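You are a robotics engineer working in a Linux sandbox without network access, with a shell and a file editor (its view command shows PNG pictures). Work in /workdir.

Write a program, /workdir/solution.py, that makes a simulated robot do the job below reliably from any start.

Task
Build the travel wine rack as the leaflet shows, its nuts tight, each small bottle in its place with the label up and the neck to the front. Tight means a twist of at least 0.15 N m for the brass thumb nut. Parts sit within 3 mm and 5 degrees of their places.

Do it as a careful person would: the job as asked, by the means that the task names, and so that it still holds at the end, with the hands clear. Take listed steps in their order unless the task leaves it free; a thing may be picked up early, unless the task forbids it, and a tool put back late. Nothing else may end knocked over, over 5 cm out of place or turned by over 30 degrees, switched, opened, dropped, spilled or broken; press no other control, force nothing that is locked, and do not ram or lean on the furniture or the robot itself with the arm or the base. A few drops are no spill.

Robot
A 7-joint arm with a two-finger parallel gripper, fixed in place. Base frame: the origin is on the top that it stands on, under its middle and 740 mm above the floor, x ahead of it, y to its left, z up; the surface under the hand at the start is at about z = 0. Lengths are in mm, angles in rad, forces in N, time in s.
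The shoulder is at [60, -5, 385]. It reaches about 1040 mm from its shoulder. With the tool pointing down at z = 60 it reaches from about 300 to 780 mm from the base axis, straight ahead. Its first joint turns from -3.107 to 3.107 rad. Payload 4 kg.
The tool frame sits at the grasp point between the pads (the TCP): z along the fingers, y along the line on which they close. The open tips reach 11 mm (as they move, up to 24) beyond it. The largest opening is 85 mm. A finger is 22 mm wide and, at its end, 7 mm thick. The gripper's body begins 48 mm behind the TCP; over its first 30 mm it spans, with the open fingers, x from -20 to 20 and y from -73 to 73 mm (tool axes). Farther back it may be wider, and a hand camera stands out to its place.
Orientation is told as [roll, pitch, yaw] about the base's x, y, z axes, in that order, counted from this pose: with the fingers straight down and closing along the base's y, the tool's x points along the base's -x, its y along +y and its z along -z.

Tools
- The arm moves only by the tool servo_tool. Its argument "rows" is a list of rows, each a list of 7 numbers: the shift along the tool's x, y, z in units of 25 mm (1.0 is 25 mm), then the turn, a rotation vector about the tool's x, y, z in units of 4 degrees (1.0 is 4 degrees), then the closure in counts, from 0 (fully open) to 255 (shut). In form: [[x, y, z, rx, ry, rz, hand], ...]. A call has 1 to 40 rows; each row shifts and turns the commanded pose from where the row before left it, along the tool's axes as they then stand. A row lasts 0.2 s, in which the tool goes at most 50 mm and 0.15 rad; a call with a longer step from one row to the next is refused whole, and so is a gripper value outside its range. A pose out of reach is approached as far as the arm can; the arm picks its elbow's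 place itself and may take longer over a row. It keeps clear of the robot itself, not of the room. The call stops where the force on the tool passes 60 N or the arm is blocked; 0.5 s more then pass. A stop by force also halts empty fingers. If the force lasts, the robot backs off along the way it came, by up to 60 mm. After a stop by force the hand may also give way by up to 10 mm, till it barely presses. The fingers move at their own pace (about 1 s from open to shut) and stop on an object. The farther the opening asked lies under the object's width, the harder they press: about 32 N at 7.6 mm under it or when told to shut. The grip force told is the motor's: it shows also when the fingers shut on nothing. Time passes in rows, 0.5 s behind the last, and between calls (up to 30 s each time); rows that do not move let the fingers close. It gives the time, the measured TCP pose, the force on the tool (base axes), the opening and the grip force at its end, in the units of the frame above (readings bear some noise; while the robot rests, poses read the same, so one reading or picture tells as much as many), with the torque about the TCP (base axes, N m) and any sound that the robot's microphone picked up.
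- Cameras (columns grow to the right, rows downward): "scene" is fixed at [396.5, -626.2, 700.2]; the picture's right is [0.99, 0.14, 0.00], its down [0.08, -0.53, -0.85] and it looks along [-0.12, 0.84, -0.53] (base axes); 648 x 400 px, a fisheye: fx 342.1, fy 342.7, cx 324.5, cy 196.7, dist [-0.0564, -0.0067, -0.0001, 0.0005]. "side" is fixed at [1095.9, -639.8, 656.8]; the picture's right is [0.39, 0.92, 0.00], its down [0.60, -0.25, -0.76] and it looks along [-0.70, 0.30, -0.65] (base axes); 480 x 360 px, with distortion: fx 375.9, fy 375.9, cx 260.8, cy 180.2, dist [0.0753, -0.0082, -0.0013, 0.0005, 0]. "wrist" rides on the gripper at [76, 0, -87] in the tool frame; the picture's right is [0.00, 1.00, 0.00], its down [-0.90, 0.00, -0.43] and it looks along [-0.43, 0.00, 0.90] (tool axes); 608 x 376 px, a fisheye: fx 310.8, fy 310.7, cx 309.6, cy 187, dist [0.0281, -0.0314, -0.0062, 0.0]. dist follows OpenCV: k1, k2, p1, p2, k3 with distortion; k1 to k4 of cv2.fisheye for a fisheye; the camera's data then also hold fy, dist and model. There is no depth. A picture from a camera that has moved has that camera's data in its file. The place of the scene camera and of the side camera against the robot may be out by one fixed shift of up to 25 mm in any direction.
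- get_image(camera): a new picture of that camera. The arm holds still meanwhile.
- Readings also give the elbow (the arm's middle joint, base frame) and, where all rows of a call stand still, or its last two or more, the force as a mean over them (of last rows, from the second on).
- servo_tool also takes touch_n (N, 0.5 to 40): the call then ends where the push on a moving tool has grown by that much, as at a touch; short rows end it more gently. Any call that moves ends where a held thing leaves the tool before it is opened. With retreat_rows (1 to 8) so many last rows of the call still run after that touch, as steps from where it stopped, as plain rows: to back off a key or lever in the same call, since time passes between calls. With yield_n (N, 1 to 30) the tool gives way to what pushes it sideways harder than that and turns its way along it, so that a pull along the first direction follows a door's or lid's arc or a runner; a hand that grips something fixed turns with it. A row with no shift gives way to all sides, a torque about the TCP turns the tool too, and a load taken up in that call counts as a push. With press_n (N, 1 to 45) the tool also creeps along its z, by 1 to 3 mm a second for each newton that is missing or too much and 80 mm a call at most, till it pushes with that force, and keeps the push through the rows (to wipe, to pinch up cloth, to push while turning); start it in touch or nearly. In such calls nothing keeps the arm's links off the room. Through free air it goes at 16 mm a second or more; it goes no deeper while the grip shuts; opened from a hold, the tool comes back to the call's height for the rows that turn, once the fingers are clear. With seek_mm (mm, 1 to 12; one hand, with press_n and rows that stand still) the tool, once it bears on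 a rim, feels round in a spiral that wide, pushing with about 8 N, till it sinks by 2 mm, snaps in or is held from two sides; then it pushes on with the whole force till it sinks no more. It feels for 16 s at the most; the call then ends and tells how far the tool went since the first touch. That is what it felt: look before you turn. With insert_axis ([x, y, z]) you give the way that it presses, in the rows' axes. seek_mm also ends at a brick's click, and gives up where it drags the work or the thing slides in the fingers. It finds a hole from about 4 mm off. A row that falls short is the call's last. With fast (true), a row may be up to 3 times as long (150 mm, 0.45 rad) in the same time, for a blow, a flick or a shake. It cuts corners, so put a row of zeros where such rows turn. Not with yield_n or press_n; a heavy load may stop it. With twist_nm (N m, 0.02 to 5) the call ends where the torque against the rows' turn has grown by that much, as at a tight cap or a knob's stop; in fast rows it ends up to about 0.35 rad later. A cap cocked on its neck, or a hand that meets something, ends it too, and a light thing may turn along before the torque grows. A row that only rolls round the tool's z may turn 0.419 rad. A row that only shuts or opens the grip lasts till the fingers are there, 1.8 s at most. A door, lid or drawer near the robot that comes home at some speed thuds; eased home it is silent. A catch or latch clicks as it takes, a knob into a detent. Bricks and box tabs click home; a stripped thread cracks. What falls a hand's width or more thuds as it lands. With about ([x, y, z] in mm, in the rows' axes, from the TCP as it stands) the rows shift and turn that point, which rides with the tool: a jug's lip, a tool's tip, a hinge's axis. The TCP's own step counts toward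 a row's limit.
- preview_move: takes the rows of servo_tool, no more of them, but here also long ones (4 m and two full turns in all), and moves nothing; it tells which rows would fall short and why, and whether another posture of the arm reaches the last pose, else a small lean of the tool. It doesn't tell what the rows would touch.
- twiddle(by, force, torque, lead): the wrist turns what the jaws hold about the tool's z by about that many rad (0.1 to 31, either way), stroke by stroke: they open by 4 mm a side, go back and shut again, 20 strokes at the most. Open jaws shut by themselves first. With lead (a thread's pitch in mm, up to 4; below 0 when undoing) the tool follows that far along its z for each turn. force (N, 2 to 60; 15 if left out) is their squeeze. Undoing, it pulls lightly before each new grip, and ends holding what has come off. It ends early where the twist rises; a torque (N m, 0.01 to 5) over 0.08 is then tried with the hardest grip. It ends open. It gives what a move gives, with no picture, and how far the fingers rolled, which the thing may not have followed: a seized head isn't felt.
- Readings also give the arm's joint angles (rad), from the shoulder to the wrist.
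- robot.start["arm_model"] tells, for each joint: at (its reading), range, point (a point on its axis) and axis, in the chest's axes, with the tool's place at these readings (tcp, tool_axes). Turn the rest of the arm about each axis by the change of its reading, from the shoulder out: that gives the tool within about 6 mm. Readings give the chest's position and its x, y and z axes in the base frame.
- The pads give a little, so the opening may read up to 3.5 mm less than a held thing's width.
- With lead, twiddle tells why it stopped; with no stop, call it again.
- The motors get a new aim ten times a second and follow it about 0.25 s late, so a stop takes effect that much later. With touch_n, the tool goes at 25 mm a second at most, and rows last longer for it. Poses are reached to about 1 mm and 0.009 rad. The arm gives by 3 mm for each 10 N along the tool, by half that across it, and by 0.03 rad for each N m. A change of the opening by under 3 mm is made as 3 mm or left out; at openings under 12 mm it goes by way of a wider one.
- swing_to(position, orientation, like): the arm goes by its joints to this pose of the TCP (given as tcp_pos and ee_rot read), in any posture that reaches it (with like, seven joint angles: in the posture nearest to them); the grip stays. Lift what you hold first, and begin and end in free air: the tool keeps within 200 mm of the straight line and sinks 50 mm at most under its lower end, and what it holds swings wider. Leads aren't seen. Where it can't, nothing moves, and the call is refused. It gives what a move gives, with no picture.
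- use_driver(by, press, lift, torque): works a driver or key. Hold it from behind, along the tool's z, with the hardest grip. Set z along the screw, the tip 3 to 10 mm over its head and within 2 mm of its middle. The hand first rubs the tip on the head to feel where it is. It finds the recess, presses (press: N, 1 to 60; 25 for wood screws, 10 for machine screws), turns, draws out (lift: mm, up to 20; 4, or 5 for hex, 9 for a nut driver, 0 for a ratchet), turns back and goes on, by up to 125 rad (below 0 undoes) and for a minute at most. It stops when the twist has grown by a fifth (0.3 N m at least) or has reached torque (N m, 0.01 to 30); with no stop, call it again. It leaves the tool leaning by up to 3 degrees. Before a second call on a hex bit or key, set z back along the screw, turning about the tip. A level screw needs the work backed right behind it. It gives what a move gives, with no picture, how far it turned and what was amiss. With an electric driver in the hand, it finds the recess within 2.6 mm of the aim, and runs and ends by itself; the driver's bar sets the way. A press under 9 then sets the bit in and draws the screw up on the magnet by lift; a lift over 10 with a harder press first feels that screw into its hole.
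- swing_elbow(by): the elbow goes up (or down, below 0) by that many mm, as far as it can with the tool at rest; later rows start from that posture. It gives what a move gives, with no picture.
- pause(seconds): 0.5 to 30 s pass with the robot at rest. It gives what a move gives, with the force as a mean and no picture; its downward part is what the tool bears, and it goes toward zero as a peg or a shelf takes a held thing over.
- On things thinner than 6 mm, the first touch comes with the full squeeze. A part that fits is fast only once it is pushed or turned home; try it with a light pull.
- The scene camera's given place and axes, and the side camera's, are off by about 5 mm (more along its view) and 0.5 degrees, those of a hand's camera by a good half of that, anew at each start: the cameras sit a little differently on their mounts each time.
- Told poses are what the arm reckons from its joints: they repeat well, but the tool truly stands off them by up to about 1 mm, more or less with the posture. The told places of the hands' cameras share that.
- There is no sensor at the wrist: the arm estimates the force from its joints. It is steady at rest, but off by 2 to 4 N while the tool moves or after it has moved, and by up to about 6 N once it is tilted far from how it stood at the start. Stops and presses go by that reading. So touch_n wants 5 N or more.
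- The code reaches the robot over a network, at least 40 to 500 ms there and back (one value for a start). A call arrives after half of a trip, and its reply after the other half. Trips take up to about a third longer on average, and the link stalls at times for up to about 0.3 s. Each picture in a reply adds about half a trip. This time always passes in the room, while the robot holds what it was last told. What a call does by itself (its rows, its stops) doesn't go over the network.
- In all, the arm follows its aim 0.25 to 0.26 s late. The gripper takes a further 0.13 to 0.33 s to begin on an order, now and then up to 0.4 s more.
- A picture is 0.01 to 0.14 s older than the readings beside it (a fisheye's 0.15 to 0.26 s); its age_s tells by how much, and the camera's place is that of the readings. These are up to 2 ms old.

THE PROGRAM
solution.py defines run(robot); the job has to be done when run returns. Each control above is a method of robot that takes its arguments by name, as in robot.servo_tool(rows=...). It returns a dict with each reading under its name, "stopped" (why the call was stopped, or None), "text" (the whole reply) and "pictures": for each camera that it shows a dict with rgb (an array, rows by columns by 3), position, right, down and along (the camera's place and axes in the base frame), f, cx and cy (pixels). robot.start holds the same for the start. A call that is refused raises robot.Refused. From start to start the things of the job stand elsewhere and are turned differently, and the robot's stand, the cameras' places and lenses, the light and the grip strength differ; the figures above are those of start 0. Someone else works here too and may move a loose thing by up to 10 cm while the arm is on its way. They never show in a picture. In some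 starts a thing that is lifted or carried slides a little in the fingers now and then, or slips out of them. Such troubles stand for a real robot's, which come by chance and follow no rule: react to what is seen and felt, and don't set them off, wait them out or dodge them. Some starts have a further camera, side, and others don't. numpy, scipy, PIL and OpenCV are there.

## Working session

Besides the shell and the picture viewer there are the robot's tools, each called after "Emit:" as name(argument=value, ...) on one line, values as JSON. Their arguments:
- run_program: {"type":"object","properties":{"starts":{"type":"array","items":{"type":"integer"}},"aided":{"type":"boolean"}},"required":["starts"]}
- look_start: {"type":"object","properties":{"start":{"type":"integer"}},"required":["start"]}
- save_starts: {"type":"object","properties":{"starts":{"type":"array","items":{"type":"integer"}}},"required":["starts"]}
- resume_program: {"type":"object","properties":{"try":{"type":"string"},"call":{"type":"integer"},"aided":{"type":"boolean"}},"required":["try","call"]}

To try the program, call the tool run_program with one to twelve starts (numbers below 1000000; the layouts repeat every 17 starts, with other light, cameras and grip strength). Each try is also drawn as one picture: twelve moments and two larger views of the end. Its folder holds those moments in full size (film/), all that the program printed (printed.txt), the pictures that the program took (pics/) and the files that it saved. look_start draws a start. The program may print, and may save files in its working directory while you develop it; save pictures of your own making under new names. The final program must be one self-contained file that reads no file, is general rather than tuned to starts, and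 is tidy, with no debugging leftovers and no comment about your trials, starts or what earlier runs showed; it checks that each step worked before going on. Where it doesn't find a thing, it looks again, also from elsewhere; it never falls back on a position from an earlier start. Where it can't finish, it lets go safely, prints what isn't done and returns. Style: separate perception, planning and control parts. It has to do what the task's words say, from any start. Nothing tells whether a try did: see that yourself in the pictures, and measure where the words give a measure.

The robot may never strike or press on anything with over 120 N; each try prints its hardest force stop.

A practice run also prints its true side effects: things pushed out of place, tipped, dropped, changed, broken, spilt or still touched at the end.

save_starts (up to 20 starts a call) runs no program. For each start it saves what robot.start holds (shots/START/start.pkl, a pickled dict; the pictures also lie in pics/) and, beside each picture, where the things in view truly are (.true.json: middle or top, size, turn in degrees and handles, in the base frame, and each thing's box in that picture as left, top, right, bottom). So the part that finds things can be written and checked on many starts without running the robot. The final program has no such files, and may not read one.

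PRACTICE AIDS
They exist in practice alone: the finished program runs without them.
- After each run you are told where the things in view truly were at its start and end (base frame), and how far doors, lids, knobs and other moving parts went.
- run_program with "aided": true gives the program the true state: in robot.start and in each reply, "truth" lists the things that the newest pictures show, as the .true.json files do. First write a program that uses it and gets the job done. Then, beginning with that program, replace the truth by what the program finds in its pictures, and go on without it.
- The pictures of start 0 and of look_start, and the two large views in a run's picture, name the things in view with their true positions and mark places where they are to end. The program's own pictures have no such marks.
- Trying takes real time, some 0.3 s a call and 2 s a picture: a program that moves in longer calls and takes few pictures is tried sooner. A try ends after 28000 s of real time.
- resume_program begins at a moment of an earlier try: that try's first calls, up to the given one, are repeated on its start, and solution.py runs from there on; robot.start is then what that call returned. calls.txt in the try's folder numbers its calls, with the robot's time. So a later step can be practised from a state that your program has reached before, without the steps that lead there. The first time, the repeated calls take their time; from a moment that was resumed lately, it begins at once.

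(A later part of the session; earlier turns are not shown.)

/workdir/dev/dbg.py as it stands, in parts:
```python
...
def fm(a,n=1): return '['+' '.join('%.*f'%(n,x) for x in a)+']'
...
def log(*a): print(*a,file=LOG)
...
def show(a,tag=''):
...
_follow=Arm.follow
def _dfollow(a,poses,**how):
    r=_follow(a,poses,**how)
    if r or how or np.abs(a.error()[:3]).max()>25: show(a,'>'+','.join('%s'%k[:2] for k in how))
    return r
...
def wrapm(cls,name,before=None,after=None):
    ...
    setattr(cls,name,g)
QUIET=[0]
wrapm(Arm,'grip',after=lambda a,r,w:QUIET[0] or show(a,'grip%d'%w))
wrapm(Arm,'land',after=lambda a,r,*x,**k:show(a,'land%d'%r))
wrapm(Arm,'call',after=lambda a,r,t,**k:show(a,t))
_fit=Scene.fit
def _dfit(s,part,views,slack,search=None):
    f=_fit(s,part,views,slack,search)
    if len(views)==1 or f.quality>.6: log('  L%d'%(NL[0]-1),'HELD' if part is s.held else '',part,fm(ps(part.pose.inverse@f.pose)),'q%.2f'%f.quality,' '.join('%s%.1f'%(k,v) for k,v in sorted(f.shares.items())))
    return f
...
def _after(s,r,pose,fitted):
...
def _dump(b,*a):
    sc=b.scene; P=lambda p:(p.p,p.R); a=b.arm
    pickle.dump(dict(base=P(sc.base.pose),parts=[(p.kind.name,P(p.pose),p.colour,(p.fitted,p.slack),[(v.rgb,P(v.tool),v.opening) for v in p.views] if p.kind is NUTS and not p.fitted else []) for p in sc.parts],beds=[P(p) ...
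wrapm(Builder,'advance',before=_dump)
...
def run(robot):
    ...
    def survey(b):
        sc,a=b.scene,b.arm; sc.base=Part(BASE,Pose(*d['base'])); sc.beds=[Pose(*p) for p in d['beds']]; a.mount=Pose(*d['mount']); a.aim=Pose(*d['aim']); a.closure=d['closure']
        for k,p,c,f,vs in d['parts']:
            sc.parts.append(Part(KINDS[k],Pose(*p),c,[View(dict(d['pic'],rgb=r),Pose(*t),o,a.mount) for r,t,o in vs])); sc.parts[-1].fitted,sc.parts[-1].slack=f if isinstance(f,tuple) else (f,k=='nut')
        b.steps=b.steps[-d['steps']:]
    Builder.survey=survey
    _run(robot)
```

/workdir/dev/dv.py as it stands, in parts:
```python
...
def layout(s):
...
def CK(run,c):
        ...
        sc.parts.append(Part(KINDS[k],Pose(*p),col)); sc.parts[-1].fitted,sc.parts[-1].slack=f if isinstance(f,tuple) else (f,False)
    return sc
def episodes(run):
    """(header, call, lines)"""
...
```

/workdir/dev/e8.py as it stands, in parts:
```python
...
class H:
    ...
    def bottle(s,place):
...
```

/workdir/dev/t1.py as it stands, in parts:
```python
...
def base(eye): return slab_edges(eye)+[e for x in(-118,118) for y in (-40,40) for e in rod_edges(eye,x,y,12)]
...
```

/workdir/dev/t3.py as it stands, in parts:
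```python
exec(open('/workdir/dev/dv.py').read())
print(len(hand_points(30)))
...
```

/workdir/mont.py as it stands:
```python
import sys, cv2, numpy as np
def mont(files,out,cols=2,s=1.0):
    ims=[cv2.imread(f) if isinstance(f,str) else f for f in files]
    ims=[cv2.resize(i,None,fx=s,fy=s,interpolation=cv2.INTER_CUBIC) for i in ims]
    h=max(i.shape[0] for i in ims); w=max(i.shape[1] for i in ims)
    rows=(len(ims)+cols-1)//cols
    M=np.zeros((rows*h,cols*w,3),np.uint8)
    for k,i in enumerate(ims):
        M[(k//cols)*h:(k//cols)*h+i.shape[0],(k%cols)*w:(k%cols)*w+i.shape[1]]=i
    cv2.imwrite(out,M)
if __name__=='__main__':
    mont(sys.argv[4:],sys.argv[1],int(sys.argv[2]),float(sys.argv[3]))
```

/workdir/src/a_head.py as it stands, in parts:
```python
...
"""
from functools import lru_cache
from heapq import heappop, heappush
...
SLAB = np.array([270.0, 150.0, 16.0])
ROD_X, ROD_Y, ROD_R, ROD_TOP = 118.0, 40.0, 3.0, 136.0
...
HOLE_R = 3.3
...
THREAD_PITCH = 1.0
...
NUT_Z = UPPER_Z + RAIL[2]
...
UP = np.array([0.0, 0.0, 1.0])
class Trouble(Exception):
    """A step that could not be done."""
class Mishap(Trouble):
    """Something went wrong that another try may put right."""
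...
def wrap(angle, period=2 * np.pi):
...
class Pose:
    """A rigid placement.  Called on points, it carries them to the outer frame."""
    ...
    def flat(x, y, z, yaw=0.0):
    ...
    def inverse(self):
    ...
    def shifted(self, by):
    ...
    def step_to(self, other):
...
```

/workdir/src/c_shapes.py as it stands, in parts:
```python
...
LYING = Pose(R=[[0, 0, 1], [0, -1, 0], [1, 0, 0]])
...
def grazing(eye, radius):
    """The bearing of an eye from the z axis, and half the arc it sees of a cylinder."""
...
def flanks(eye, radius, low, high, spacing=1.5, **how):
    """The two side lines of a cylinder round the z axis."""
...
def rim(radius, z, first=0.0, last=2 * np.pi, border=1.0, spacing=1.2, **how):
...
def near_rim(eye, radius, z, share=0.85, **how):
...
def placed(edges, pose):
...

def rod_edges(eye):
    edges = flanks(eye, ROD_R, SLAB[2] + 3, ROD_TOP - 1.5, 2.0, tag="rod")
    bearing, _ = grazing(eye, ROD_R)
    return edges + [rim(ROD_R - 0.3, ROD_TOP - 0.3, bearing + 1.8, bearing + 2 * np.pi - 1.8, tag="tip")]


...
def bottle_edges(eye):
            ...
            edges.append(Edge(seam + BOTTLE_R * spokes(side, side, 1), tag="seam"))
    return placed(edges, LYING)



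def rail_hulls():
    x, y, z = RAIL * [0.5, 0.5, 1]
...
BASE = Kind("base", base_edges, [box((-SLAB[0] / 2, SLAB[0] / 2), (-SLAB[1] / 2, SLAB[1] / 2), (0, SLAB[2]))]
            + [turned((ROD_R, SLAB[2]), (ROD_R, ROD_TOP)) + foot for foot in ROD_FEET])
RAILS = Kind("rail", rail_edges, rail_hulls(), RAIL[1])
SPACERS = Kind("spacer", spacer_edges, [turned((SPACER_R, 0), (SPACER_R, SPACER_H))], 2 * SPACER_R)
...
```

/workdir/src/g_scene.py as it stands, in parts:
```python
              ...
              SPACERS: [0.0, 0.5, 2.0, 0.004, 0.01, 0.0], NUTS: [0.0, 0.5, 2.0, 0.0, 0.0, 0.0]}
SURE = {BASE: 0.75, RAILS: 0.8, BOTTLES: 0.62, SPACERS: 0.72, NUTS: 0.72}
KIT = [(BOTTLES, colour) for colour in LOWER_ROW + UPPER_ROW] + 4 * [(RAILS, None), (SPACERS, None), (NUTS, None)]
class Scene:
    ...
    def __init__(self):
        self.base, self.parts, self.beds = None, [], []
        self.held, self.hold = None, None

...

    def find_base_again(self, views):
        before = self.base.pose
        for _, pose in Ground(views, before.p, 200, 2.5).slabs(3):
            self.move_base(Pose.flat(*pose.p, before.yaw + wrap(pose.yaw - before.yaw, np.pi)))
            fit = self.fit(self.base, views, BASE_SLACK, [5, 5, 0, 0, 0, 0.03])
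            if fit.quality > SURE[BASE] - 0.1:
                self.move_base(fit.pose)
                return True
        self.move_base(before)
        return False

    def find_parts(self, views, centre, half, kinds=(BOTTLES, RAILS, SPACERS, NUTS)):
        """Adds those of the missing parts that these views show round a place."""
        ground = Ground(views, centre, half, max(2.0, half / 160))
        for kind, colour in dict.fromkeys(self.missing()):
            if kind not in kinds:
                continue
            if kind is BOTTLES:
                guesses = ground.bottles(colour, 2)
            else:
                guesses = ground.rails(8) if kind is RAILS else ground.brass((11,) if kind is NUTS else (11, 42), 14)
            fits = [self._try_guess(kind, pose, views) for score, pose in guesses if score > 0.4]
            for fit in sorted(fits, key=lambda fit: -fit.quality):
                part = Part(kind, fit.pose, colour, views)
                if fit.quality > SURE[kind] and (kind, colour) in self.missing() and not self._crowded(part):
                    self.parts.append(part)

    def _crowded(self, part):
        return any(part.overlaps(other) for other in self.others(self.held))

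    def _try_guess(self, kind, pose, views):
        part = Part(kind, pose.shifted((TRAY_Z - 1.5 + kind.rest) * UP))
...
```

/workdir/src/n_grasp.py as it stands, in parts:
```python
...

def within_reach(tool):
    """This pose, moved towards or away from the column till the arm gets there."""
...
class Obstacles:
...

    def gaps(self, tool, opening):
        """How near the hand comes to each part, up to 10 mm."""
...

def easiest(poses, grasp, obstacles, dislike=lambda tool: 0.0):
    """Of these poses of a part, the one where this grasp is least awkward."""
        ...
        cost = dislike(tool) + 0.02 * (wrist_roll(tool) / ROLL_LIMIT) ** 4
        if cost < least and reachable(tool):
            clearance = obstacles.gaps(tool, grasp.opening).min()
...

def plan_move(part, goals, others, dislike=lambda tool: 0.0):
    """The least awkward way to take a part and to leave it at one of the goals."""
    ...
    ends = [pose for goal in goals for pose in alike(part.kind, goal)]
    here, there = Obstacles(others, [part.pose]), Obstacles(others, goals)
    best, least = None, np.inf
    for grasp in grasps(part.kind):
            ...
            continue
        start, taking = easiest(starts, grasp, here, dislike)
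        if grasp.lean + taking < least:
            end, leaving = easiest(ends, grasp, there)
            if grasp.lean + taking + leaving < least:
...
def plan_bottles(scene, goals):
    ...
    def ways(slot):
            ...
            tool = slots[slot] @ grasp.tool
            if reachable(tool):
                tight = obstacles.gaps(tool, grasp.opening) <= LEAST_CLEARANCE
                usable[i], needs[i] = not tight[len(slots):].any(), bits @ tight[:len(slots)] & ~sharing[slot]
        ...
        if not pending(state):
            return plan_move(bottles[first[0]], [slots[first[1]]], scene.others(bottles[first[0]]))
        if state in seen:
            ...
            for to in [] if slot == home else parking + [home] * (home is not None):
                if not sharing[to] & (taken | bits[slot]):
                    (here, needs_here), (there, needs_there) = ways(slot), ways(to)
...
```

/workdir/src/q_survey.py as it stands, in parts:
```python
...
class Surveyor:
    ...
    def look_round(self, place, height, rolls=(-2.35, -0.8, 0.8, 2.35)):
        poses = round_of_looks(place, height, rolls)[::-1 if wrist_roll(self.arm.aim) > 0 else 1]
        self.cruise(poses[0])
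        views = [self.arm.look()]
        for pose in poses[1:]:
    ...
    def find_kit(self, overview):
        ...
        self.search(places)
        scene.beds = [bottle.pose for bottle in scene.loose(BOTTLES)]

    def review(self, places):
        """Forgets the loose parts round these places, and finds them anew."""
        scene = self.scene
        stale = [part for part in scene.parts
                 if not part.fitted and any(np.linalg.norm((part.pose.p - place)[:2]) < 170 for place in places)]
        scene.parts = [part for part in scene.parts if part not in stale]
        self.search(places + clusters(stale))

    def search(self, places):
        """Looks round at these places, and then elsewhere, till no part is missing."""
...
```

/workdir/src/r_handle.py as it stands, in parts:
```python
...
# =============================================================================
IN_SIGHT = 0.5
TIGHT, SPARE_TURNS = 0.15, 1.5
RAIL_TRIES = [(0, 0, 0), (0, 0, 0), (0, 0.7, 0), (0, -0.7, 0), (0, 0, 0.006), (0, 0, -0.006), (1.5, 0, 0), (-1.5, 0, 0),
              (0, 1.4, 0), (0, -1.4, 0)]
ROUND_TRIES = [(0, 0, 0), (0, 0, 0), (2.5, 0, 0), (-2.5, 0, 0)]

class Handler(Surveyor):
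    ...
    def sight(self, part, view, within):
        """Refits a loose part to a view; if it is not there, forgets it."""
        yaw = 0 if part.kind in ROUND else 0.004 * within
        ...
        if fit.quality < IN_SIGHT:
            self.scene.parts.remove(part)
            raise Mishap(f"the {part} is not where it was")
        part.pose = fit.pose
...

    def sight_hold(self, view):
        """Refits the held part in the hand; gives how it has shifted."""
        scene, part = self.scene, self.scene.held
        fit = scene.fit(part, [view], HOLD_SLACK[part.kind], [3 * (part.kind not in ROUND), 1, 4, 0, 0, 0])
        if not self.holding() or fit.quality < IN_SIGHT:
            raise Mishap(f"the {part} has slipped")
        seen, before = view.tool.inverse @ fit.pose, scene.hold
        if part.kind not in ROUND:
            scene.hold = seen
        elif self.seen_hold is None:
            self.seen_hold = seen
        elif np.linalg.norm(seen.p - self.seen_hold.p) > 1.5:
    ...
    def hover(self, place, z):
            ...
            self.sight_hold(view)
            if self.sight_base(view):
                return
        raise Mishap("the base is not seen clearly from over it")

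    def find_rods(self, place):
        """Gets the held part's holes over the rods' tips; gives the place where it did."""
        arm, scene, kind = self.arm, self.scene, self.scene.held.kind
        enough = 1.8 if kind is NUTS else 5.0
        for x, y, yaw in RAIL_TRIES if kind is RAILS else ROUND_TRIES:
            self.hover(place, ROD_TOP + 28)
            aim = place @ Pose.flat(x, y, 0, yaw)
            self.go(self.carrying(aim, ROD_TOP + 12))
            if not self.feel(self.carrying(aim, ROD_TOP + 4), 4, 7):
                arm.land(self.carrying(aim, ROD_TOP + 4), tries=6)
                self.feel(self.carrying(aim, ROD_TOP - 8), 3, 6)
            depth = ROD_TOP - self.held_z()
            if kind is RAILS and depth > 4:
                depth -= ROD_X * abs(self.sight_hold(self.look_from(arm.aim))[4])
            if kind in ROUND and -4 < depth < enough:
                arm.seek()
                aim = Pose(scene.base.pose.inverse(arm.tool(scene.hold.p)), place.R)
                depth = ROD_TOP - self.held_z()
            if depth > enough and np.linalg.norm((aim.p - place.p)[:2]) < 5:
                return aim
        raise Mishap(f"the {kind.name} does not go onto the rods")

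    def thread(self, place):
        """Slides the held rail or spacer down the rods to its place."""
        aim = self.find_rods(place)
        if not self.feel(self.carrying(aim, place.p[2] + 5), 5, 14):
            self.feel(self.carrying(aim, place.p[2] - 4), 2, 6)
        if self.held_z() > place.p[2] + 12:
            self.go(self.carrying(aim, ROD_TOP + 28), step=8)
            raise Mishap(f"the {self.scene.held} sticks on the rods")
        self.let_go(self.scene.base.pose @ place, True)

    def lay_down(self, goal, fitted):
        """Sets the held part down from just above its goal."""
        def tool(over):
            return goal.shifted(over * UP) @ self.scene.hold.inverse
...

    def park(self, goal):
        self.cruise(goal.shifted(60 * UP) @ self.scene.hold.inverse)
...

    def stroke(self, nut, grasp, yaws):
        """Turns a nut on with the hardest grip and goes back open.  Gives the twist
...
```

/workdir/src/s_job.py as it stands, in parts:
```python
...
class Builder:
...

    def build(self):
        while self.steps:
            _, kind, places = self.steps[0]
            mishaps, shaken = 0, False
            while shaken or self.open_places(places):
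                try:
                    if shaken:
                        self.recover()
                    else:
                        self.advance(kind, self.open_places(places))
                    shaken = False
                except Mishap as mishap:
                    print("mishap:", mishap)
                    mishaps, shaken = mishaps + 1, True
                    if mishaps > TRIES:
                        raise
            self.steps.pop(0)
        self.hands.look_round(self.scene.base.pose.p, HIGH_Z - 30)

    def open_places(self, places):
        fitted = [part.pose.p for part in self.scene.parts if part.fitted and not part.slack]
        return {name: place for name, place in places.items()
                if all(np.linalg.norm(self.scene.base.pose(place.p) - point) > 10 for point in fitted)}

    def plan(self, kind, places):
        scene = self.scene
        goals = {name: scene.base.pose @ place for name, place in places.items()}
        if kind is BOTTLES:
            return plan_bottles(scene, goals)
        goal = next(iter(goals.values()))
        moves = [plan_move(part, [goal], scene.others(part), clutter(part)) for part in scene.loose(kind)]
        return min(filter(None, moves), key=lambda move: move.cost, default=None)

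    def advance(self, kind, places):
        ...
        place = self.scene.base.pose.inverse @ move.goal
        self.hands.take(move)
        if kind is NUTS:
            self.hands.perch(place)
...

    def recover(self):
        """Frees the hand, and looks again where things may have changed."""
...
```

```bash
cd /workdir && python3 - <<'E'
import re
def sub(f,a,b,n=1):
    s=open('src/'+f).read(); assert a in s,(f,a); open('src/'+f,'w').write(s.replace(a,b,n))
def between(f,a,b,new):
    s=open('src/'+f).read(); i=s.index(a); j=s.index(b,i) if b else len(s); open('src/'+f,'w').write(s[:i]+new+s[j:])

# shapes
sub('c_shapes.py','''def rod_edges(eye):
    edges = flanks(eye, ROD_R, SLAB[2] + 3, ROD_TOP - 1.5, 2.0, tag="rod")
    bearing, _ = grazing(eye, ROD_R)
    return edges + [rim(ROD_R - 0.3, ROD_TOP - 0.3, bearing + 1.8, bearing + 2 * np.pi - 1.8, tag="tip")]
''','''def rod_edges(eye, low=SLAB[2] + 3, spacing=2.0):
    bearing, _ = grazing(eye, ROD_R)
    tip = rim(ROD_R - 0.3, ROD_TOP - 0.3, bearing + 1.8, bearing + 2 * np.pi - 1.8, spacing=0.8, tag="tip")
    return flanks(eye, ROD_R, low, ROD_TOP - 1, spacing, tag="rod") + [tip]


def stub_edges(eye):
    """What stands out of an upper rail of a rod."""
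    return rod_edges(eye, NUT_Z + 0.5, 0.8) + near_rim(eye, HOLE_R, NUT_Z, spacing=0.8, tag="hole")
''')
sub('c_shapes.py','''    return placed(edges, LYING)



def''','''    return placed(edges, LYING)


def''')

# scene
sub('g_scene.py','''        self.base, self.parts, self.beds = None, [], []
''','''        self.base, self.parts, self.beds, self.bench = None, [], [], None
''')
between('g_scene.py','    def find_base_again','    def find_parts','''    def find_base_again(self, views):
        before = self.base.pose
        guesses = [Pose.flat(*pose.p, before.yaw + wrap(pose.yaw - before.yaw, np.pi))
                   for _, pose in Ground(views, before.p, 130, 2.5).slabs(5)]
        for guess in [before] + [pose for pose in guesses if abs(wrap(pose.yaw - before.yaw)) < 1.0]:
            self.move_base(guess)
            fit = self.fit(self.base, views, BASE_SLACK, [10, 10, 0, 0, 0, 0.05])
            if fit.quality > SURE[BASE]:
                self.move_base(fit.pose)
                return True
        self.move_base(before)
        return False

    def rod_offset(self, view, place):
        """How far the stub of the rod at a place is seen from where the base has it."""
        foot = self.base.pose @ Pose([place.p[0], place.p[1], 0])
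        fit = fit_outline(stub_edges, [view], foot, [3, 3, 0, 0, 0, 0], [4, 4, 0, 0, 0, 0], [self.held])
        return foot.inverse(fit.pose.p) * (fit.quality > IN_SIGHT)

    def inspect(self, parts, views):
        """Checks fitted parts.  Those that sit awry count as loose, those not seen as missing."""
        for part in parts:
            slack = [3, 3, 1.5, 0.1 * (part.kind is BOTTLES), 0.003, 0.02 * (part.kind not in ROUND)]
            fit = self.fit(part, views, slack, [4, 4, 0, 0, 0, 0])
            error = np.abs(part.pose.step_to(fit.pose))
            if fit.quality < IN_SIGHT:
                self.parts.remove(part)
            elif part.kind is BOTTLES and (np.hypot(*error[:2]) > 2.3 or error[3:].max() > np.radians(4.5)):
                part.pose, part.fitted = Pose([*fit.pose.p[:2], part.pose.p[2]], fit.pose.R), False

''')
sub('g_scene.py','SURE = {','IN_SIGHT = 0.5\nSURE = {')

# planning
sub('n_grasp.py','''    def gaps(self, tool, opening):''','''    def gaps(self, tool, opening):''')
sub('n_grasp.py','''def within_reach(tool):''','''def bench_outline(parts):
    """The lines round the arm's column and these parts.  Beyond them, walls may stand."""
    return ConvexHull(np.vstack([SHOULDER] + [part.pose(part.kind.corners) for part in parts])[:, :2]).equations


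def allowed(tool, bench):
    """Whether the arm gets to this pose without leaning its wrist out into the room."""
    tip, wrist = ((bench[:, :2] @ point[:2] + bench[:, 2]).max() for point in (tool.p, tool([0, 0, -WRIST_BACK])))
    return wrist < max(55, tip + 10) and reachable(tool)


def within_reach(tool):''')
sub('n_grasp.py','def easiest(poses, grasp, obstacles, dislike','def easiest(poses, grasp, obstacles, bench, dislike')
sub('n_grasp.py','if cost < least and reachable(tool):','if cost < least and allowed(tool, bench):')
sub('n_grasp.py','def plan_move(part, goals, others, dislike=lambda tool: 0.0):','def plan_move(scene, part, goals):')
sub('n_grasp.py','''    here, there = Obstacles(others, [part.pose]), Obstacles(others, goals)
''','''    here, there = Obstacles(scene.others(part), [part.pose]), Obstacles(scene.others(part), goals)
    dislike = clutter(part)
''')
sub('n_grasp.py','easiest(starts, grasp, here, dislike)','easiest(starts, grasp, here, scene.bench, dislike)')
sub('n_grasp.py','easiest(ends, grasp, there)','easiest(ends, grasp, there, scene.bench)')
sub('n_grasp.py','''            if reachable(tool):
                tight''','''            if allowed(tool, scene.bench):
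                tight''')
sub('n_grasp.py','plan_move(bottles[first[0]], [slots[first[1]]], scene.others(bottles[first[0]]))','plan_move(scene, bottles[first[0]], [slots[first[1]]])')
sub('n_grasp.py','if not sharing[to] & (taken | bits[slot]):','if not sharing[to] & (taken | bits[slot] * (to != home)):')

# survey
sub('q_survey.py','''        scene.beds = [bottle.pose for bottle in scene.loose(BOTTLES)]
''','''        scene.beds = [bottle.pose for bottle in scene.loose(BOTTLES)]
        scene.bench = bench_outline(scene.others())

    def inspect(self, parts):
        """Looks round the rack to see whether these fitted parts are in their places."""
        for height in (HIGH_Z - 30, HIGH_Z + 20):
            views = self.look_round(self.scene.base.pose.p, height)
            if self.scene.find_base_again(views):
                return self.scene.inspect(parts, views)
        raise Trouble("the base was lost from sight")
''')

# handler
sub('r_handle.py','''IN_SIGHT = 0.5
TIGHT, SPARE_TURNS = 0.15, 1.5
''','''TWIST, SPARE_TRAVEL, RIDE = 0.25, 2.5, 0.7
''')
between('r_handle.py','    def sight_hold','        seen, before','''    def sight_hold(self, view):
        """Refits the held part in the hand; gives how it has shifted."""
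        scene, part = self.scene, self.scene.held
        long = part.kind not in ROUND
        for search in ([3 * long, 1, 4, 0, 0, 0], [12 * long, 1, 10, 0, 0.15 * long, 0]):
            fit = scene.fit(part, [view], HOLD_SLACK[part.kind], search)
            if fit.quality > IN_SIGHT:
                break
        if not self.holding() or fit.quality < IN_SIGHT:
            raise Mishap(f"the {part} has slipped")
''')
between('r_handle.py','            if self.sight_base(view):\n                return\n','    def lay_down','''            if self.sight_base(view):
                return view
        raise Mishap("the base is not seen clearly from over it")

    def find_rods(self, place):
        """Gets the held part's holes over the rods' tips; gives the place where it did."""
        arm, scene, kind = self.arm, self.scene, self.scene.held.kind
        enough = 1.1 if kind is NUTS else 5.0
        for attempt, (x, y, yaw) in enumerate(RAIL_TRIES if kind is RAILS else ROUND_TRIES):
            view = self.hover(place, ROD_TOP + 28)
            aim = place.shifted(0.7 * scene.rod_offset(view, place)) if kind is NUTS else place
            aim = aim @ Pose.flat(x, y, 0, yaw)
            self.go(self.carrying(aim, ROD_TOP + 12))
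            if not self.feel(self.carrying(aim, ROD_TOP + 4), 4, 7):
                arm.land(self.carrying(aim, ROD_TOP + 4), tries=6)
                self.feel(self.carrying(aim, ROD_TOP - 8), 3, 6)
            depth = ROD_TOP - self.held_z()
            if kind is RAILS and depth > 4:
                depth -= ROD_X * abs(self.sight_hold(self.look_from(arm.aim))[4])
            if -4 < depth < enough and (kind is SPACERS or kind is NUTS and attempt >= 3):
                arm.seek()
                aim = Pose(scene.base.pose.inverse(arm.tool(scene.hold.p)), place.R)
                depth = ROD_TOP - self.held_z()
            if enough < depth < (4.5 if kind is NUTS else 20) and np.linalg.norm((aim.p - place.p)[:2]) < 5:
                return aim
        raise Mishap(f"the {kind.name} does not go onto the rods")

    def thread(self, place):
        """Slides the held rail or spacer down the rods to its place."""
        for _ in range(3):
            aim = self.find_rods(place)
            if not self.feel(self.carrying(aim, place.p[2] + 5), 5, 14):
                self.feel(self.carrying(aim, place.p[2] - 4), 2, 6)
            if self.held_z() < place.p[2] + 12:
                return self.let_go(self.scene.base.pose @ place, True)
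            self.go(self.carrying(aim, ROD_TOP + 28), step=8)
        raise Mishap(f"the {self.scene.held} sticks on the rods")

''')
sub('r_handle.py','ROUND_TRIES = [(0, 0, 0), (0, 0, 0), (2.5, 0, 0), (-2.5, 0, 0)]','ROUND_TRIES = [(0, 0, 0), (2, 0, 0), (-2, 0, 0), (0, 0, 0), (0, 2, 0), (0, -2, 0)]')
sub('r_handle.py','''    def park(self, goal):''','''    def adjust(self, move):
        """Lifts a bottle that lies a little off its place, and shifts it by that much."""
        correction = move.goal @ move.start.inverse
        self.take(move)
        self.lay_down(correction @ move.start, True)
        move.part.pose = move.goal

    def park(self, goal):''')
between('r_handle.py','    def stroke(',None,'''    def sight_nut(self, nut, views, slack):
        fit = self.scene.fit(nut, views, [*slack, 0, 0, 0], [*(1.5 * np.array(slack)), 0, 0, 0])
        if fit.quality < IN_SIGHT:
            raise Mishap("a nut is not seen on its rod")
        nut.pose = fit.pose

    def twiddle_down(self, nut):
        """Lets the wrist run a nut down; tells whether its twist rose twice running."""
        arm, risen = self.arm, 0
        while risen < 2:
            left, before = nut.pose.p[2] - NUT_Z + SPARE_TRAVEL, arm.tool.p[2]
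            if left < 0.3:
                return False
            stopped = arm.call("twiddle", by=min(31, 2 * np.pi * left / THREAD_PITCH), force=15, torque=TWIST,
                               lead=THREAD_PITCH)["stopped"]
            if stopped and "rose" not in stopped:
                raise Mishap(stopped)
            risen = risen + 1 if stopped else 0
            nut.pose.p[2] -= max(before - arm.tool.p[2], 0 if stopped else 0.3)
        return True

    def stroke(self, nut, grasp, yaws):
        """Turns a nut on with the hardest grip, and goes back open.  Tells whether
        it stood fast, which shows in that its corners force the jaws apart."""
        arm = self.arm
        heights = np.maximum(nut.pose.p[2] - THREAD_PITCH * (yaws[0] - np.array(yaws)) / (2 * np.pi), NUT_Z)
        arm.grip(SHUT)
        if abs(arm.opening - NUTS.width) > 3.6:
            raise Mishap("the fingers did not close on the nut")
        narrowest = arm.opening
        for end in range(2, len(yaws), 2):
            unhindered(arm.follow([Pose.flat(*nut.pose.p[:2], heights[i], yaws[i]) @ grasp.tool for i in (end - 1, end)]))
            narrowest = min(narrowest, arm.opening)
            fast = arm.opening > narrowest + RIDE
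            if fast:
                break
        arm.grip(grasp.opening)
        nut.pose.p[2] = heights[end]
        views = [self.look_from(arm.aim)]
        unhindered(arm.follow([Pose.flat(*nut.pose.p, yaw) @ grasp.tool for yaw in yaws[end::-1] + 4 * yaws[:1]]))
        self.sight_nut(nut, views + [arm.look()], (0.7, 0.7, 0.2))
        self.go(Pose.flat(*nut.pose.p, yaws[0]) @ grasp.tool, rest=2)
        return fast

    def stroke_down(self, nut, grasp, yaws):
        """Runs a nut down with a leaning hand; tells whether it stood fast twice running."""
        angle, fast = 2 * np.pi * (nut.pose.p[2] - NUT_Z + SPARE_TRAVEL) / THREAD_PITCH, 0
        for _ in range(int(angle / (yaws[0] - yaws[-2])) + 3):
            fast = fast + 1 if self.stroke(nut, grasp, yaws) else 0
            if fast == 2:
                return True
        return False

    def tighten(self, nut):
        """Runs a perched nut down its rod till it is tight."""
        arm, scene = self.arm, self.scene
        grasp, yaws = plan_stroke(nut.pose.p)
        nut.pose = Pose.flat(*nut.pose.p, yaws[0] if grasp.lean else np.mean(yaws))
        self.move = Move(nut, nut.pose, grasp, nut.pose, 0)
        arm.set_opening(grasp.opening)
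        self.cruise(within_reach(backed(Pose.flat(*nut.pose.p, np.mean(yaws)) @ grasp.tool, 85)))
        self.reach(nut, grasp)
        tight = self.stroke_down(nut, grasp, yaws) if grasp.lean else self.twiddle_down(nut)
        nut.pose.p[2] = max(nut.pose.p[2], NUT_Z)
        self.sight_nut(nut, [self.look_from(arm.aim)], (0.3, 0.3, 3))
        if not tight or nut.pose.p[2] > NUT_Z + 1.5:
            raise Mishap("a nut does not get tight")
        nut.pose = min((scene.base.pose @ place for place in rod_places(NUT_Z).values()),
                       key=lambda pose: np.linalg.norm(pose.p - nut.pose.p))
        nut.slack = False
        self.go(backed(arm.aim, 30), step=10)

    def put_back(self):
        """Sets the held part down by touch where it was taken."""
        arm, scene, start = self.arm, self.scene, self.move.start
        self.cruise(start.shifted(60 * UP) @ scene.hold.inverse)
        with suppress(Mishap):
            self.sight_hold(arm.look())
        self.feel(start.shifted(-4 * UP) @ scene.hold.inverse, 2, 6)
        self.let_go(start, False)

    def free(self):
        """Empties the hand and backs it off, whatever it was doing."""
        arm, scene = self.arm, self.scene
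        if self.holding():
            return self.put_back()
        if scene.held:
            scene.parts.remove(scene.held)
            scene.held = None
        if self.move and arm.aim.p[2] < CRUISE_Z - 30:
            arm.grip(self.move.grasp.opening)
            self.go(within_reach(backed(arm.aim, 40)), step=10)

    def retire(self):
        """Leaves the hand open, empty and clear of everything."""
        with suppress(Trouble):
            self.free()
        if self.holding():
            with suppress(Trouble):
                self.feel(Pose([*self.arm.aim.p[:2], 20], self.arm.aim.R), 3, 6)
            self.arm.grip(self.move.grasp.opening)
        self.arm.move(aloft(self.arm.aim, max(HIGH_Z - 30, self.arm.aim.p[2])), step=20)
''')
sub('r_handle.py','''            self.scene.parts.remove(part)
            raise Mishap(f"the {part} is not where it was")''','''            if not part.fitted:
                self.scene.parts.remove(part)
            raise Mishap(f"the {part} is not where it was")''')
sub('r_handle.py','Refits a loose part to a view; if it is not there, forgets it.','Refits a part to a view; a loose one that is not there is forgotten.')
sub('a_head.py','from functools','from contextlib import suppress\nfrom functools')
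sub('q_survey.py','''        poses = round_of_looks(place, height, rolls)[::-1 if wrist_roll(self.arm.aim) > 0 else 1]
        self.cruise(poses[0])
''','''        poses = round_of_looks(place, height, rolls)[::-1 if wrist_roll(self.arm.aim) > 0 else 1]
        self.cruise(poses[0])
''')

between('s_job.py','    def build(self):','    def open_places','''    def build(self):
        while self.steps:
            _, kind, places = self.steps[0]
            mishaps, shaken, checked = 0, False, False
            while not checked:
                try:
                    if shaken:
                        self.recover(places)
                    elif self.open_places(places):
                        self.advance(kind, self.open_places(places))
                    else:
                        self.check(places)
                        checked = True
                    shaken = False
                except Mishap as mishap:
                    print(f"Trying again: {mishap}.")
                    mishaps, shaken = mishaps + 1, True
                    if mishaps > TRIES:
                        raise
            self.steps.pop(0)

    def in_place(self, places):
        """The fitted parts at these places."""
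        points = self.scene.base.pose([place.p for place in places.values()])
        return [part for part in self.scene.parts if part.fitted and np.linalg.norm(points - part.pose.p, axis=1).min() < 15]

    def check(self, places):
        self.hands.inspect(self.in_place(places))
        if self.open_places(places):
            raise Mishap("a part is not in its place")

''')
sub('s_job.py','plan_move(part, [goal], scene.others(part), clutter(part))','plan_move(scene, part, [goal])')
sub('s_job.py','''        self.hands.take(move)
        if kind is NUTS:''','''        if kind is BOTTLES and np.linalg.norm(move.goal.p - move.start.p) < 10:
            return self.hands.adjust(move)
        self.hands.take(move)
        if kind is NUTS:''')
between('s_job.py','    def recover(self):',None,'''    def recover(self, places):
        """Frees the hand, and looks again where things may have changed."""
        scene, hands = self.scene, self.hands
        spots = [hands.move.start.p]
        if scene.held and not hands.holding():
            spots.insert(0, self.arm.tool.p)
        hands.free()
        self.arm.set_opening(OPEN)
        if hands.move.part.fitted:
            hands.inspect([part for part in self.in_place(places) if part.slack])
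        if scene.missing() or not hands.move.part.fitted:
            hands.review(spots)


def run(robot):
    builder = Builder(robot)
    try:
        builder.survey()
        builder.build()
        print("The rack is built.")
    except (Trouble, robot.Refused) as trouble:
        print(f"Stopped: {trouble}. Not done: {', '.join(step[0] for step in builder.steps)}.")
    finally:
        builder.hands.retire()
''')

# debug build
s=open('dev/dbg.py').read()
s=re.sub(r"def _after.*?wrapm\(Handler,'let_go',after=_after\)\n","wrapm(Surveyor,'inspect',before=lambda s,p:log('== INSPECT c%d'%NC[0]))\nwrapm(Scene,'rod_offset',after=lambda s,r,v,p:log('  stub',fm(r@s.base.pose.R.T@v.tool.R)))\nwrapm(Scene,'inspect',before=lambda *a:ALL.__setitem__(0,1),after=lambda *a:ALL.__setitem__(0,0))\n",s,flags=re.S)
s=s.replace("QUIET=[0]","QUIET=[0]; ALL=[0]; OP=[]").replace("if len(views)==1 or f.quality>.6:","if len(views)<=2 or f.quality>.6 or ALL[0]:")
s=re.sub(r"wrapm\(Handler,'stroke'.*\n","wrapm(Handler,'stroke',before=lambda *a:(QUIET.__setitem__(0,1),OP.clear()),after=lambda s,r,n,g,y:(QUIET.__setitem__(0,0),log('   stroke c%d t%.0f z%.1f'%(NC[0],s.arm.reply['t'],n.pose.p[2]),r,' '.join('%.1f/%.2f'%o for o in OP if o[0]<25))))\n",s)
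s=s.replace("    r=_follow(a,poses,**how)\n","    r=_follow(a,poses,**how); OP.append((a.opening,a.torque[2]))\n")
s=s.replace("wrapm(Arm,'call',after=lambda a,r,t,**k:show(a,t))","wrapm(Arm,'call',after=lambda a,r,t,**k:show(a,t+' '.join(x for x in r['text'].split('\\n') if x.startswith('fingers r'))))")
s=s.replace("beds=[P(p) for p in sc.beds],","beds=[P(p) for p in sc.beds],bench=sc.bench,").replace("a.mount=Pose(*d['mount']);","sc.bench=d.get('bench'); a.mount=Pose(*d['mount']);")
s=s.replace("        b.steps=b.steps[-d['steps']:]","        b.steps=b.steps[-d['steps']:]\n        if sc.bench is None: sc.bench=bench_outline(sc.others()+[Part(BOTTLES,p) for p in sc.beds])")
open('dev/dbg.py','w').write(s)
s=open('dev/dv.py').read()
s=s.replace("    return sc\ndef episodes","    sc.bench=d.get('bench')\n    if sc.bench is None: sc.bench=bench_outline(sc.others()+[Part(BOTTLES,p) for p in sc.beds])\n    return sc\ndef episodes")
open('dev/dv.py','w').write(s)
E
./b.sh dev/dbg.py; ls dev/t*.py; sed -n 1,40p dev/t3.py
```

```text
dev/t1.py
dev/t2.py
dev/t3.py
dev/tab.py
dev/tw.py
exec(open('/workdir/dev/dv.py').read())
print(len(hand_points(30)))
rack=Part(BASE,Pose.flat(359.9,-260.1,0,np.radians(-151.07)))
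def layout(s):
    th={}
    for f in glob.glob(f'/workdir/shots/{s}/pics/*.true.json'):
        for t in json.load(open(f))['things']: th[(t['name'],tuple(t['centre']))]=t
    P=[]
    for t in th.values():
        n=t['name']; x,y,z=t['centre']; w=np.radians(t['yaw'])
        if 'base' in n: rack=Part(BASE,Pose.flat(x,y,0,w))
        elif 'bottle' in n: P.append(Part(BOTTLES,Pose.flat(x,y,29.5,w+np.pi/2),n.split()[1].split('-')[0]))
        elif 'rail' in n: P.append(Part(RAILS,Pose.flat(x,y,5,w)))
        elif 'spacer' in n: P.append(Part(SPACERS,Pose.flat(x,y,5,w)))
    return rack,P
if __name__=='__main__':
  for s in (0,1,3,4,5,10):
    rack,P=layout(s); t0=time.time()
    for p in P:
        if p.kind in (RAILS,BOTTLES):
            for ob in ([q for q in P if q is not p]+[rack],[]):
                g=None
                for g_ in grasps(p.kind):
                    if effort(p.pose@g_.tool,g_.opening,ob)<9: g=g_;break
                print(*([s,p] if ob else []),None if g is None else '%.0f/%.0f/%.1f'%(np.degrees(np.arccos(-g.tool.R[2,2])),g.tool.p[0],room(p.pose@g.tool,g.opening,ob)),end='; ')
    print(time.time()-t0)
```

```bash
cd /workdir && cat > dev/plan.py <<'E'
exec(open('/workdir/dev/dv.py').read())
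class R: pass
for s in ([int(a) for a in sys.argv[1:]] or range(17)):
    sc=Scene(); sc.base,sc.parts=layout(s); sc.beds=[b.pose for b in sc.loose(BOTTLES)]; sc.bench=bench_outline(sc.others())
    Arm=lambda r:None
    b=Builder(None); b.scene=sc; o=[]; t=time.time(); wx=1e9
    for name,kind,places in b.steps:
        o.append('|')
        while b.open_places(places):
            m=b.plan(kind,b.open_places(places))
            if m is None: o.append('FAIL'); break
            pl=sc.base.pose.inverse@m.goal; m.part.pose=m.goal; m.part.fitted=pl.p[2]>40 or kind is not BOTTLES; m.part.slack=False
            for p in (m.start,m.goal): wx=min(wx,(p@m.grasp.tool)([0,0,-WRIST_BACK])[0]-min(q.p[0] for q in sc.beds))
            o.append((m.part.colour or '')[:1]+('%.0f'%np.degrees(np.arccos(-m.grasp.tool.R[2,2])))+('p' if not m.part.fitted else '')+('*%.0f'%np.degrees(plan_stroke(m.goal.p)[0].lean) if kind is NUTS and plan_stroke(m.goal.p)[0].lean else ''))
    print(s,' '.join(o),'wx %.0f'%wx,'%.0fs'%(time.time()-t),flush=True)
E
OMP_NUM_THREADS=1 timeout 550 python3 dev/plan.py
```

```text
0 | 0 0 | r6 b12 w11 | 0 0 0 4 | 6 12 | 0 0 0 0 | g0 p0 y0 wx -0 15s
1 | 0 0 | r6 p7p w22 b0 | 0 0 0 0 | 15 24 | 0 0 0 0 | p16 g0 y0 wx 1 16s
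2 | 0 0 | r6 b0 w11 | 0 0 0 8 | 6 12 | 0 0 0 0 | g0 p0 y0 wx 1 17s
3 | 0 0 | r6 b6 y3p p13p w29p w3 | 0 0 0 0 | 24 33 | 0 0 0 0 | g0 p0 y0 wx -2 20s
4 | 0 0 | r7 b16 w3 | 4 12 0 16 | 0 3 | 4*4 12*16 0 0 | g0 p0 y0 wx -15 17s
5 | 0 0 | r6 b6 y3p p13p w29p w3 | 0 0 0 0 | 24 33 | 0 0 0 0 | g0 p0 y0 wx 0 20s
6 | 0 0 | r6 p7p w22 b0 | 0 0 0 0 | 15 24 | 0 0 0 0 | g0 p0 y0 wx 2 16s
7 | 0 0 | b6 r13 y3p p13p w29p w3 | 0 0 0 0 | 24 33 | 0 0 0 0 | g0 p0 y13 wx -0 20s
8 | 0 0 | r6 b9 w11 | 4 4 0 12 | 6 12 | 0 4*4 0 0 | g0 p0 y0 wx -2 15s
9 | 0 0 | r6 b0 w11 | 0 0 0 4 | 6 12 | 0 0 0 0 | g0 p0 y0 wx 1 15s
10 | 0 0 | r6 b9 w3 | 8 4 0 12 | 0 6 | 8*8 4*4 0 0 | g0 p0 y0 wx -2 18s
11 | 0 0 | r6 b0 w3 | 4 4 0 8 | 0 6 | 4*4 0 0 0 | g0 p0 y0 wx 0 17s
12 | 0 0 | r6 p7p w22 b0 | 0 0 0 0 | 15 24 | 0 0 0 0 | g0 p0 y0 wx 0 16s
13 | 0 0 | r6 p3p w19 b8p b6 | 0 0 0 8 | 9 15 | 0 0 0 0 | y0 p12 g6 wx 1 18s
14 | 0 0 | r6 b6 y3p p13p w29p w3 | 0 0 0 0 | 24 33 | 0 0 0 0 | g6 p0 y0 wx -2 20s
15 | 0 0 | r6 b0 y3p p13p w29p w3 | 0 0 0 0 | 24 33 | 0 0 0 0 | g0 p0 y0 wx -1 18s
16 | 0 0 | r6 p7p w22 b0 | 0 0 0 0 | 15 24 | 0 0 0 0 | g0 p0 y0 wx -1 17s
```

Emit:
run_program(starts=[129,124])

```text
start 129: the program ran to its end; ended at 2705 s after 1497 calls; force stops 0; side effects: none; picture: runs/018_start129/film.png
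truly, at the start (base frame, mm): marble rack base middle [322.0, -213.0, 68.0], turned -46.0 degrees; small green-labelled bottle middle [-113.0, -281.0, 30.0], turned -175.0 degrees; small red-labelled bottle middle [-39.0, -271.0, 30.0], turned 5.0 degrees; small blue-labelled bottle middle [35.0, -269.0, 30.0], turned -175.0 degrees; walnut rail middle [0.0, -407.0, 20.0], turned 5.0 degrees; brass spacer middle [95.0, -192.0, 31.0], turned 5.0 degrees; walnut rail middle [4.0, -461.0, 20.0], turned 5.0 degrees; brass spacer middle [99.0, -242.0, 31.0], turned 5.0 degrees; small white-labelled bottle middle [733.0, -270.0, 30.0], turned 0.0 degrees; small purple-labelled bottle middle [659.0, -274.0, 30.0], turned 180.0 degrees; small yellow-labelled bottle middle [585.0, -270.0, 30.0], turned 0.0 degrees; walnut rail middle [631.0, -409.0, 20.0], turned 0.0 degrees; brass spacer middle [519.0, -202.0, 31.0], turned 0.0 degrees; walnut rail middle [631.0, -463.0, 20.0], turned 0.0 degrees; brass spacer middle [519.0, -252.0, 31.0], turned 0.0 degrees; brass thumb nut middle [103.0, -291.0, 16.0], turned 5.0 degrees
truly, at the end (base frame, mm): marble rack base middle [322.0, -213.0, 68.0], turned -47.0 degrees; small green-labelled bottle middle [295.0, -238.0, 141.0], turned 133.0 degrees; small red-labelled bottle middle [249.0, -188.0, 59.0], turned 133.0 degrees; small blue-labelled bottle middle [341.0, -288.0, 59.0], turned 133.0 degrees; walnut rail middle [352.0, -185.0, 113.0], turned 133.0 degrees; brass spacer middle [433.0, -271.0, 72.0], turned 34.0 degrees; walnut rail middle [294.0, -239.0, 31.0], turned 133.0 degrees; brass spacer middle [271.0, -99.0, 72.0], turned 45.0 degrees; small white-labelled bottle middle [295.0, -238.0, 59.0], turned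 133.0 degrees; small purple-labelled bottle middle [342.0, -287.0, 141.0], turned 133.0 degrees; small yellow-labelled bottle middle [248.0, -188.0, 141.0], turned 133.0 degrees; walnut rail middle [352.0, -185.0, 31.0], turned -47.0 degrees; brass spacer middle [375.0, -325.0, 72.0], turned -9.0 degrees; walnut rail middle [293.0, -239.0, 113.0], turned -47.0 degrees; brass spacer middle [212.0, -154.0, 72.0], turned -40.0 degrees; brass thumb nut middle [433.0, -271.0, 139.0], turned 77.0 degrees
Trying again: stopped in row 2: the held thing left the tool; the commanded pose is now the measured one.
Trying again: a nut does not get tight.
Trying again: the fingers met something beside the nut.
Trying again: the nut is not where it was.
The rack is built.

start 124: the program ran to its end; ended at 2494 s after 854 calls; force stops 0; side effects: none; picture: runs/018_start124/film.png
truly, at the start (base frame, mm): marble rack base middle [456.0, -217.0, 68.0], turned -28.0 degrees; small green-labelled bottle middle [26.0, -287.0, 30.0], turned 180.0 degrees; small red-labelled bottle middle [100.0, -284.0, 30.0], turned 0.0 degrees; small blue-labelled bottle middle [174.0, -288.0, 30.0], turned 180.0 degrees; walnut rail middle [127.0, -423.0, 20.0], turned 0.0 degrees; brass spacer middle [241.0, -217.0, 31.0], turned 0.0 degrees; walnut rail middle [127.0, -477.0, 20.0], turned 0.0 degrees; brass spacer middle [240.0, -267.0, 31.0], turned 0.0 degrees; small white-labelled bottle middle [883.0, -270.0, 30.0], turned 0.0 degrees; small purple-labelled bottle middle [809.0, -274.0, 30.0], turned 180.0 degrees; small yellow-labelled bottle middle [735.0, -270.0, 30.0], turned 0.0 degrees; walnut rail middle [781.0, -409.0, 20.0], turned 0.0 degrees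; brass spacer middle [669.0, -202.0, 31.0], turned 0.0 degrees; walnut rail middle [781.0, -463.0, 20.0], turned 0.0 degrees; brass spacer middle [669.0, -252.0, 31.0], turned 0.0 degrees; brass thumb nut middle [240.0, -317.0, 16.0], turned 0.0 degrees
truly, at the end (base frame, mm): marble rack base middle [456.0, -216.0, 68.0], turned -28.0 degrees; small green-labelled bottle middle [438.0, -251.0, 141.0], turned 152.0 degrees; small red-labelled bottle middle [379.0, -218.0, 59.0], turned 152.0 degrees; small blue-labelled bottle middle [499.0, -282.0, 59.0], turned 152.0 degrees; walnut rail middle [438.0, -251.0, 31.0], turned -28.0 degrees; brass spacer middle [541.0, -307.0, 72.0], turned 2.0 degrees; walnut rail middle [475.0, -181.0, 31.0], turned -28.0 degrees; brass spacer middle [371.0, -125.0, 72.0], turned 54.0 degrees; small white-labelled bottle middle [439.0, -249.0, 59.0], turned 152.0 degrees; small purple-labelled bottle middle [499.0, -281.0, 141.0], turned 152.0 degrees; small yellow-labelled bottle middle [379.0, -217.0, 141.0], turned 152.0 degrees; walnut rail middle [475.0, -180.0, 113.0], turned -28.0 degrees; brass spacer middle [334.0, -195.0, 72.0], turned -19.0 degrees; walnut rail middle [438.0, -252.0, 113.0], turned -28.0 degrees; brass spacer middle [578.0, -236.0, 72.0], turned 9.0 degrees; brass thumb nut middle [541.0, -307.0, 139.0], turned -53.0 degrees
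Trying again: a nut does not get tight.
The rack is built.
```

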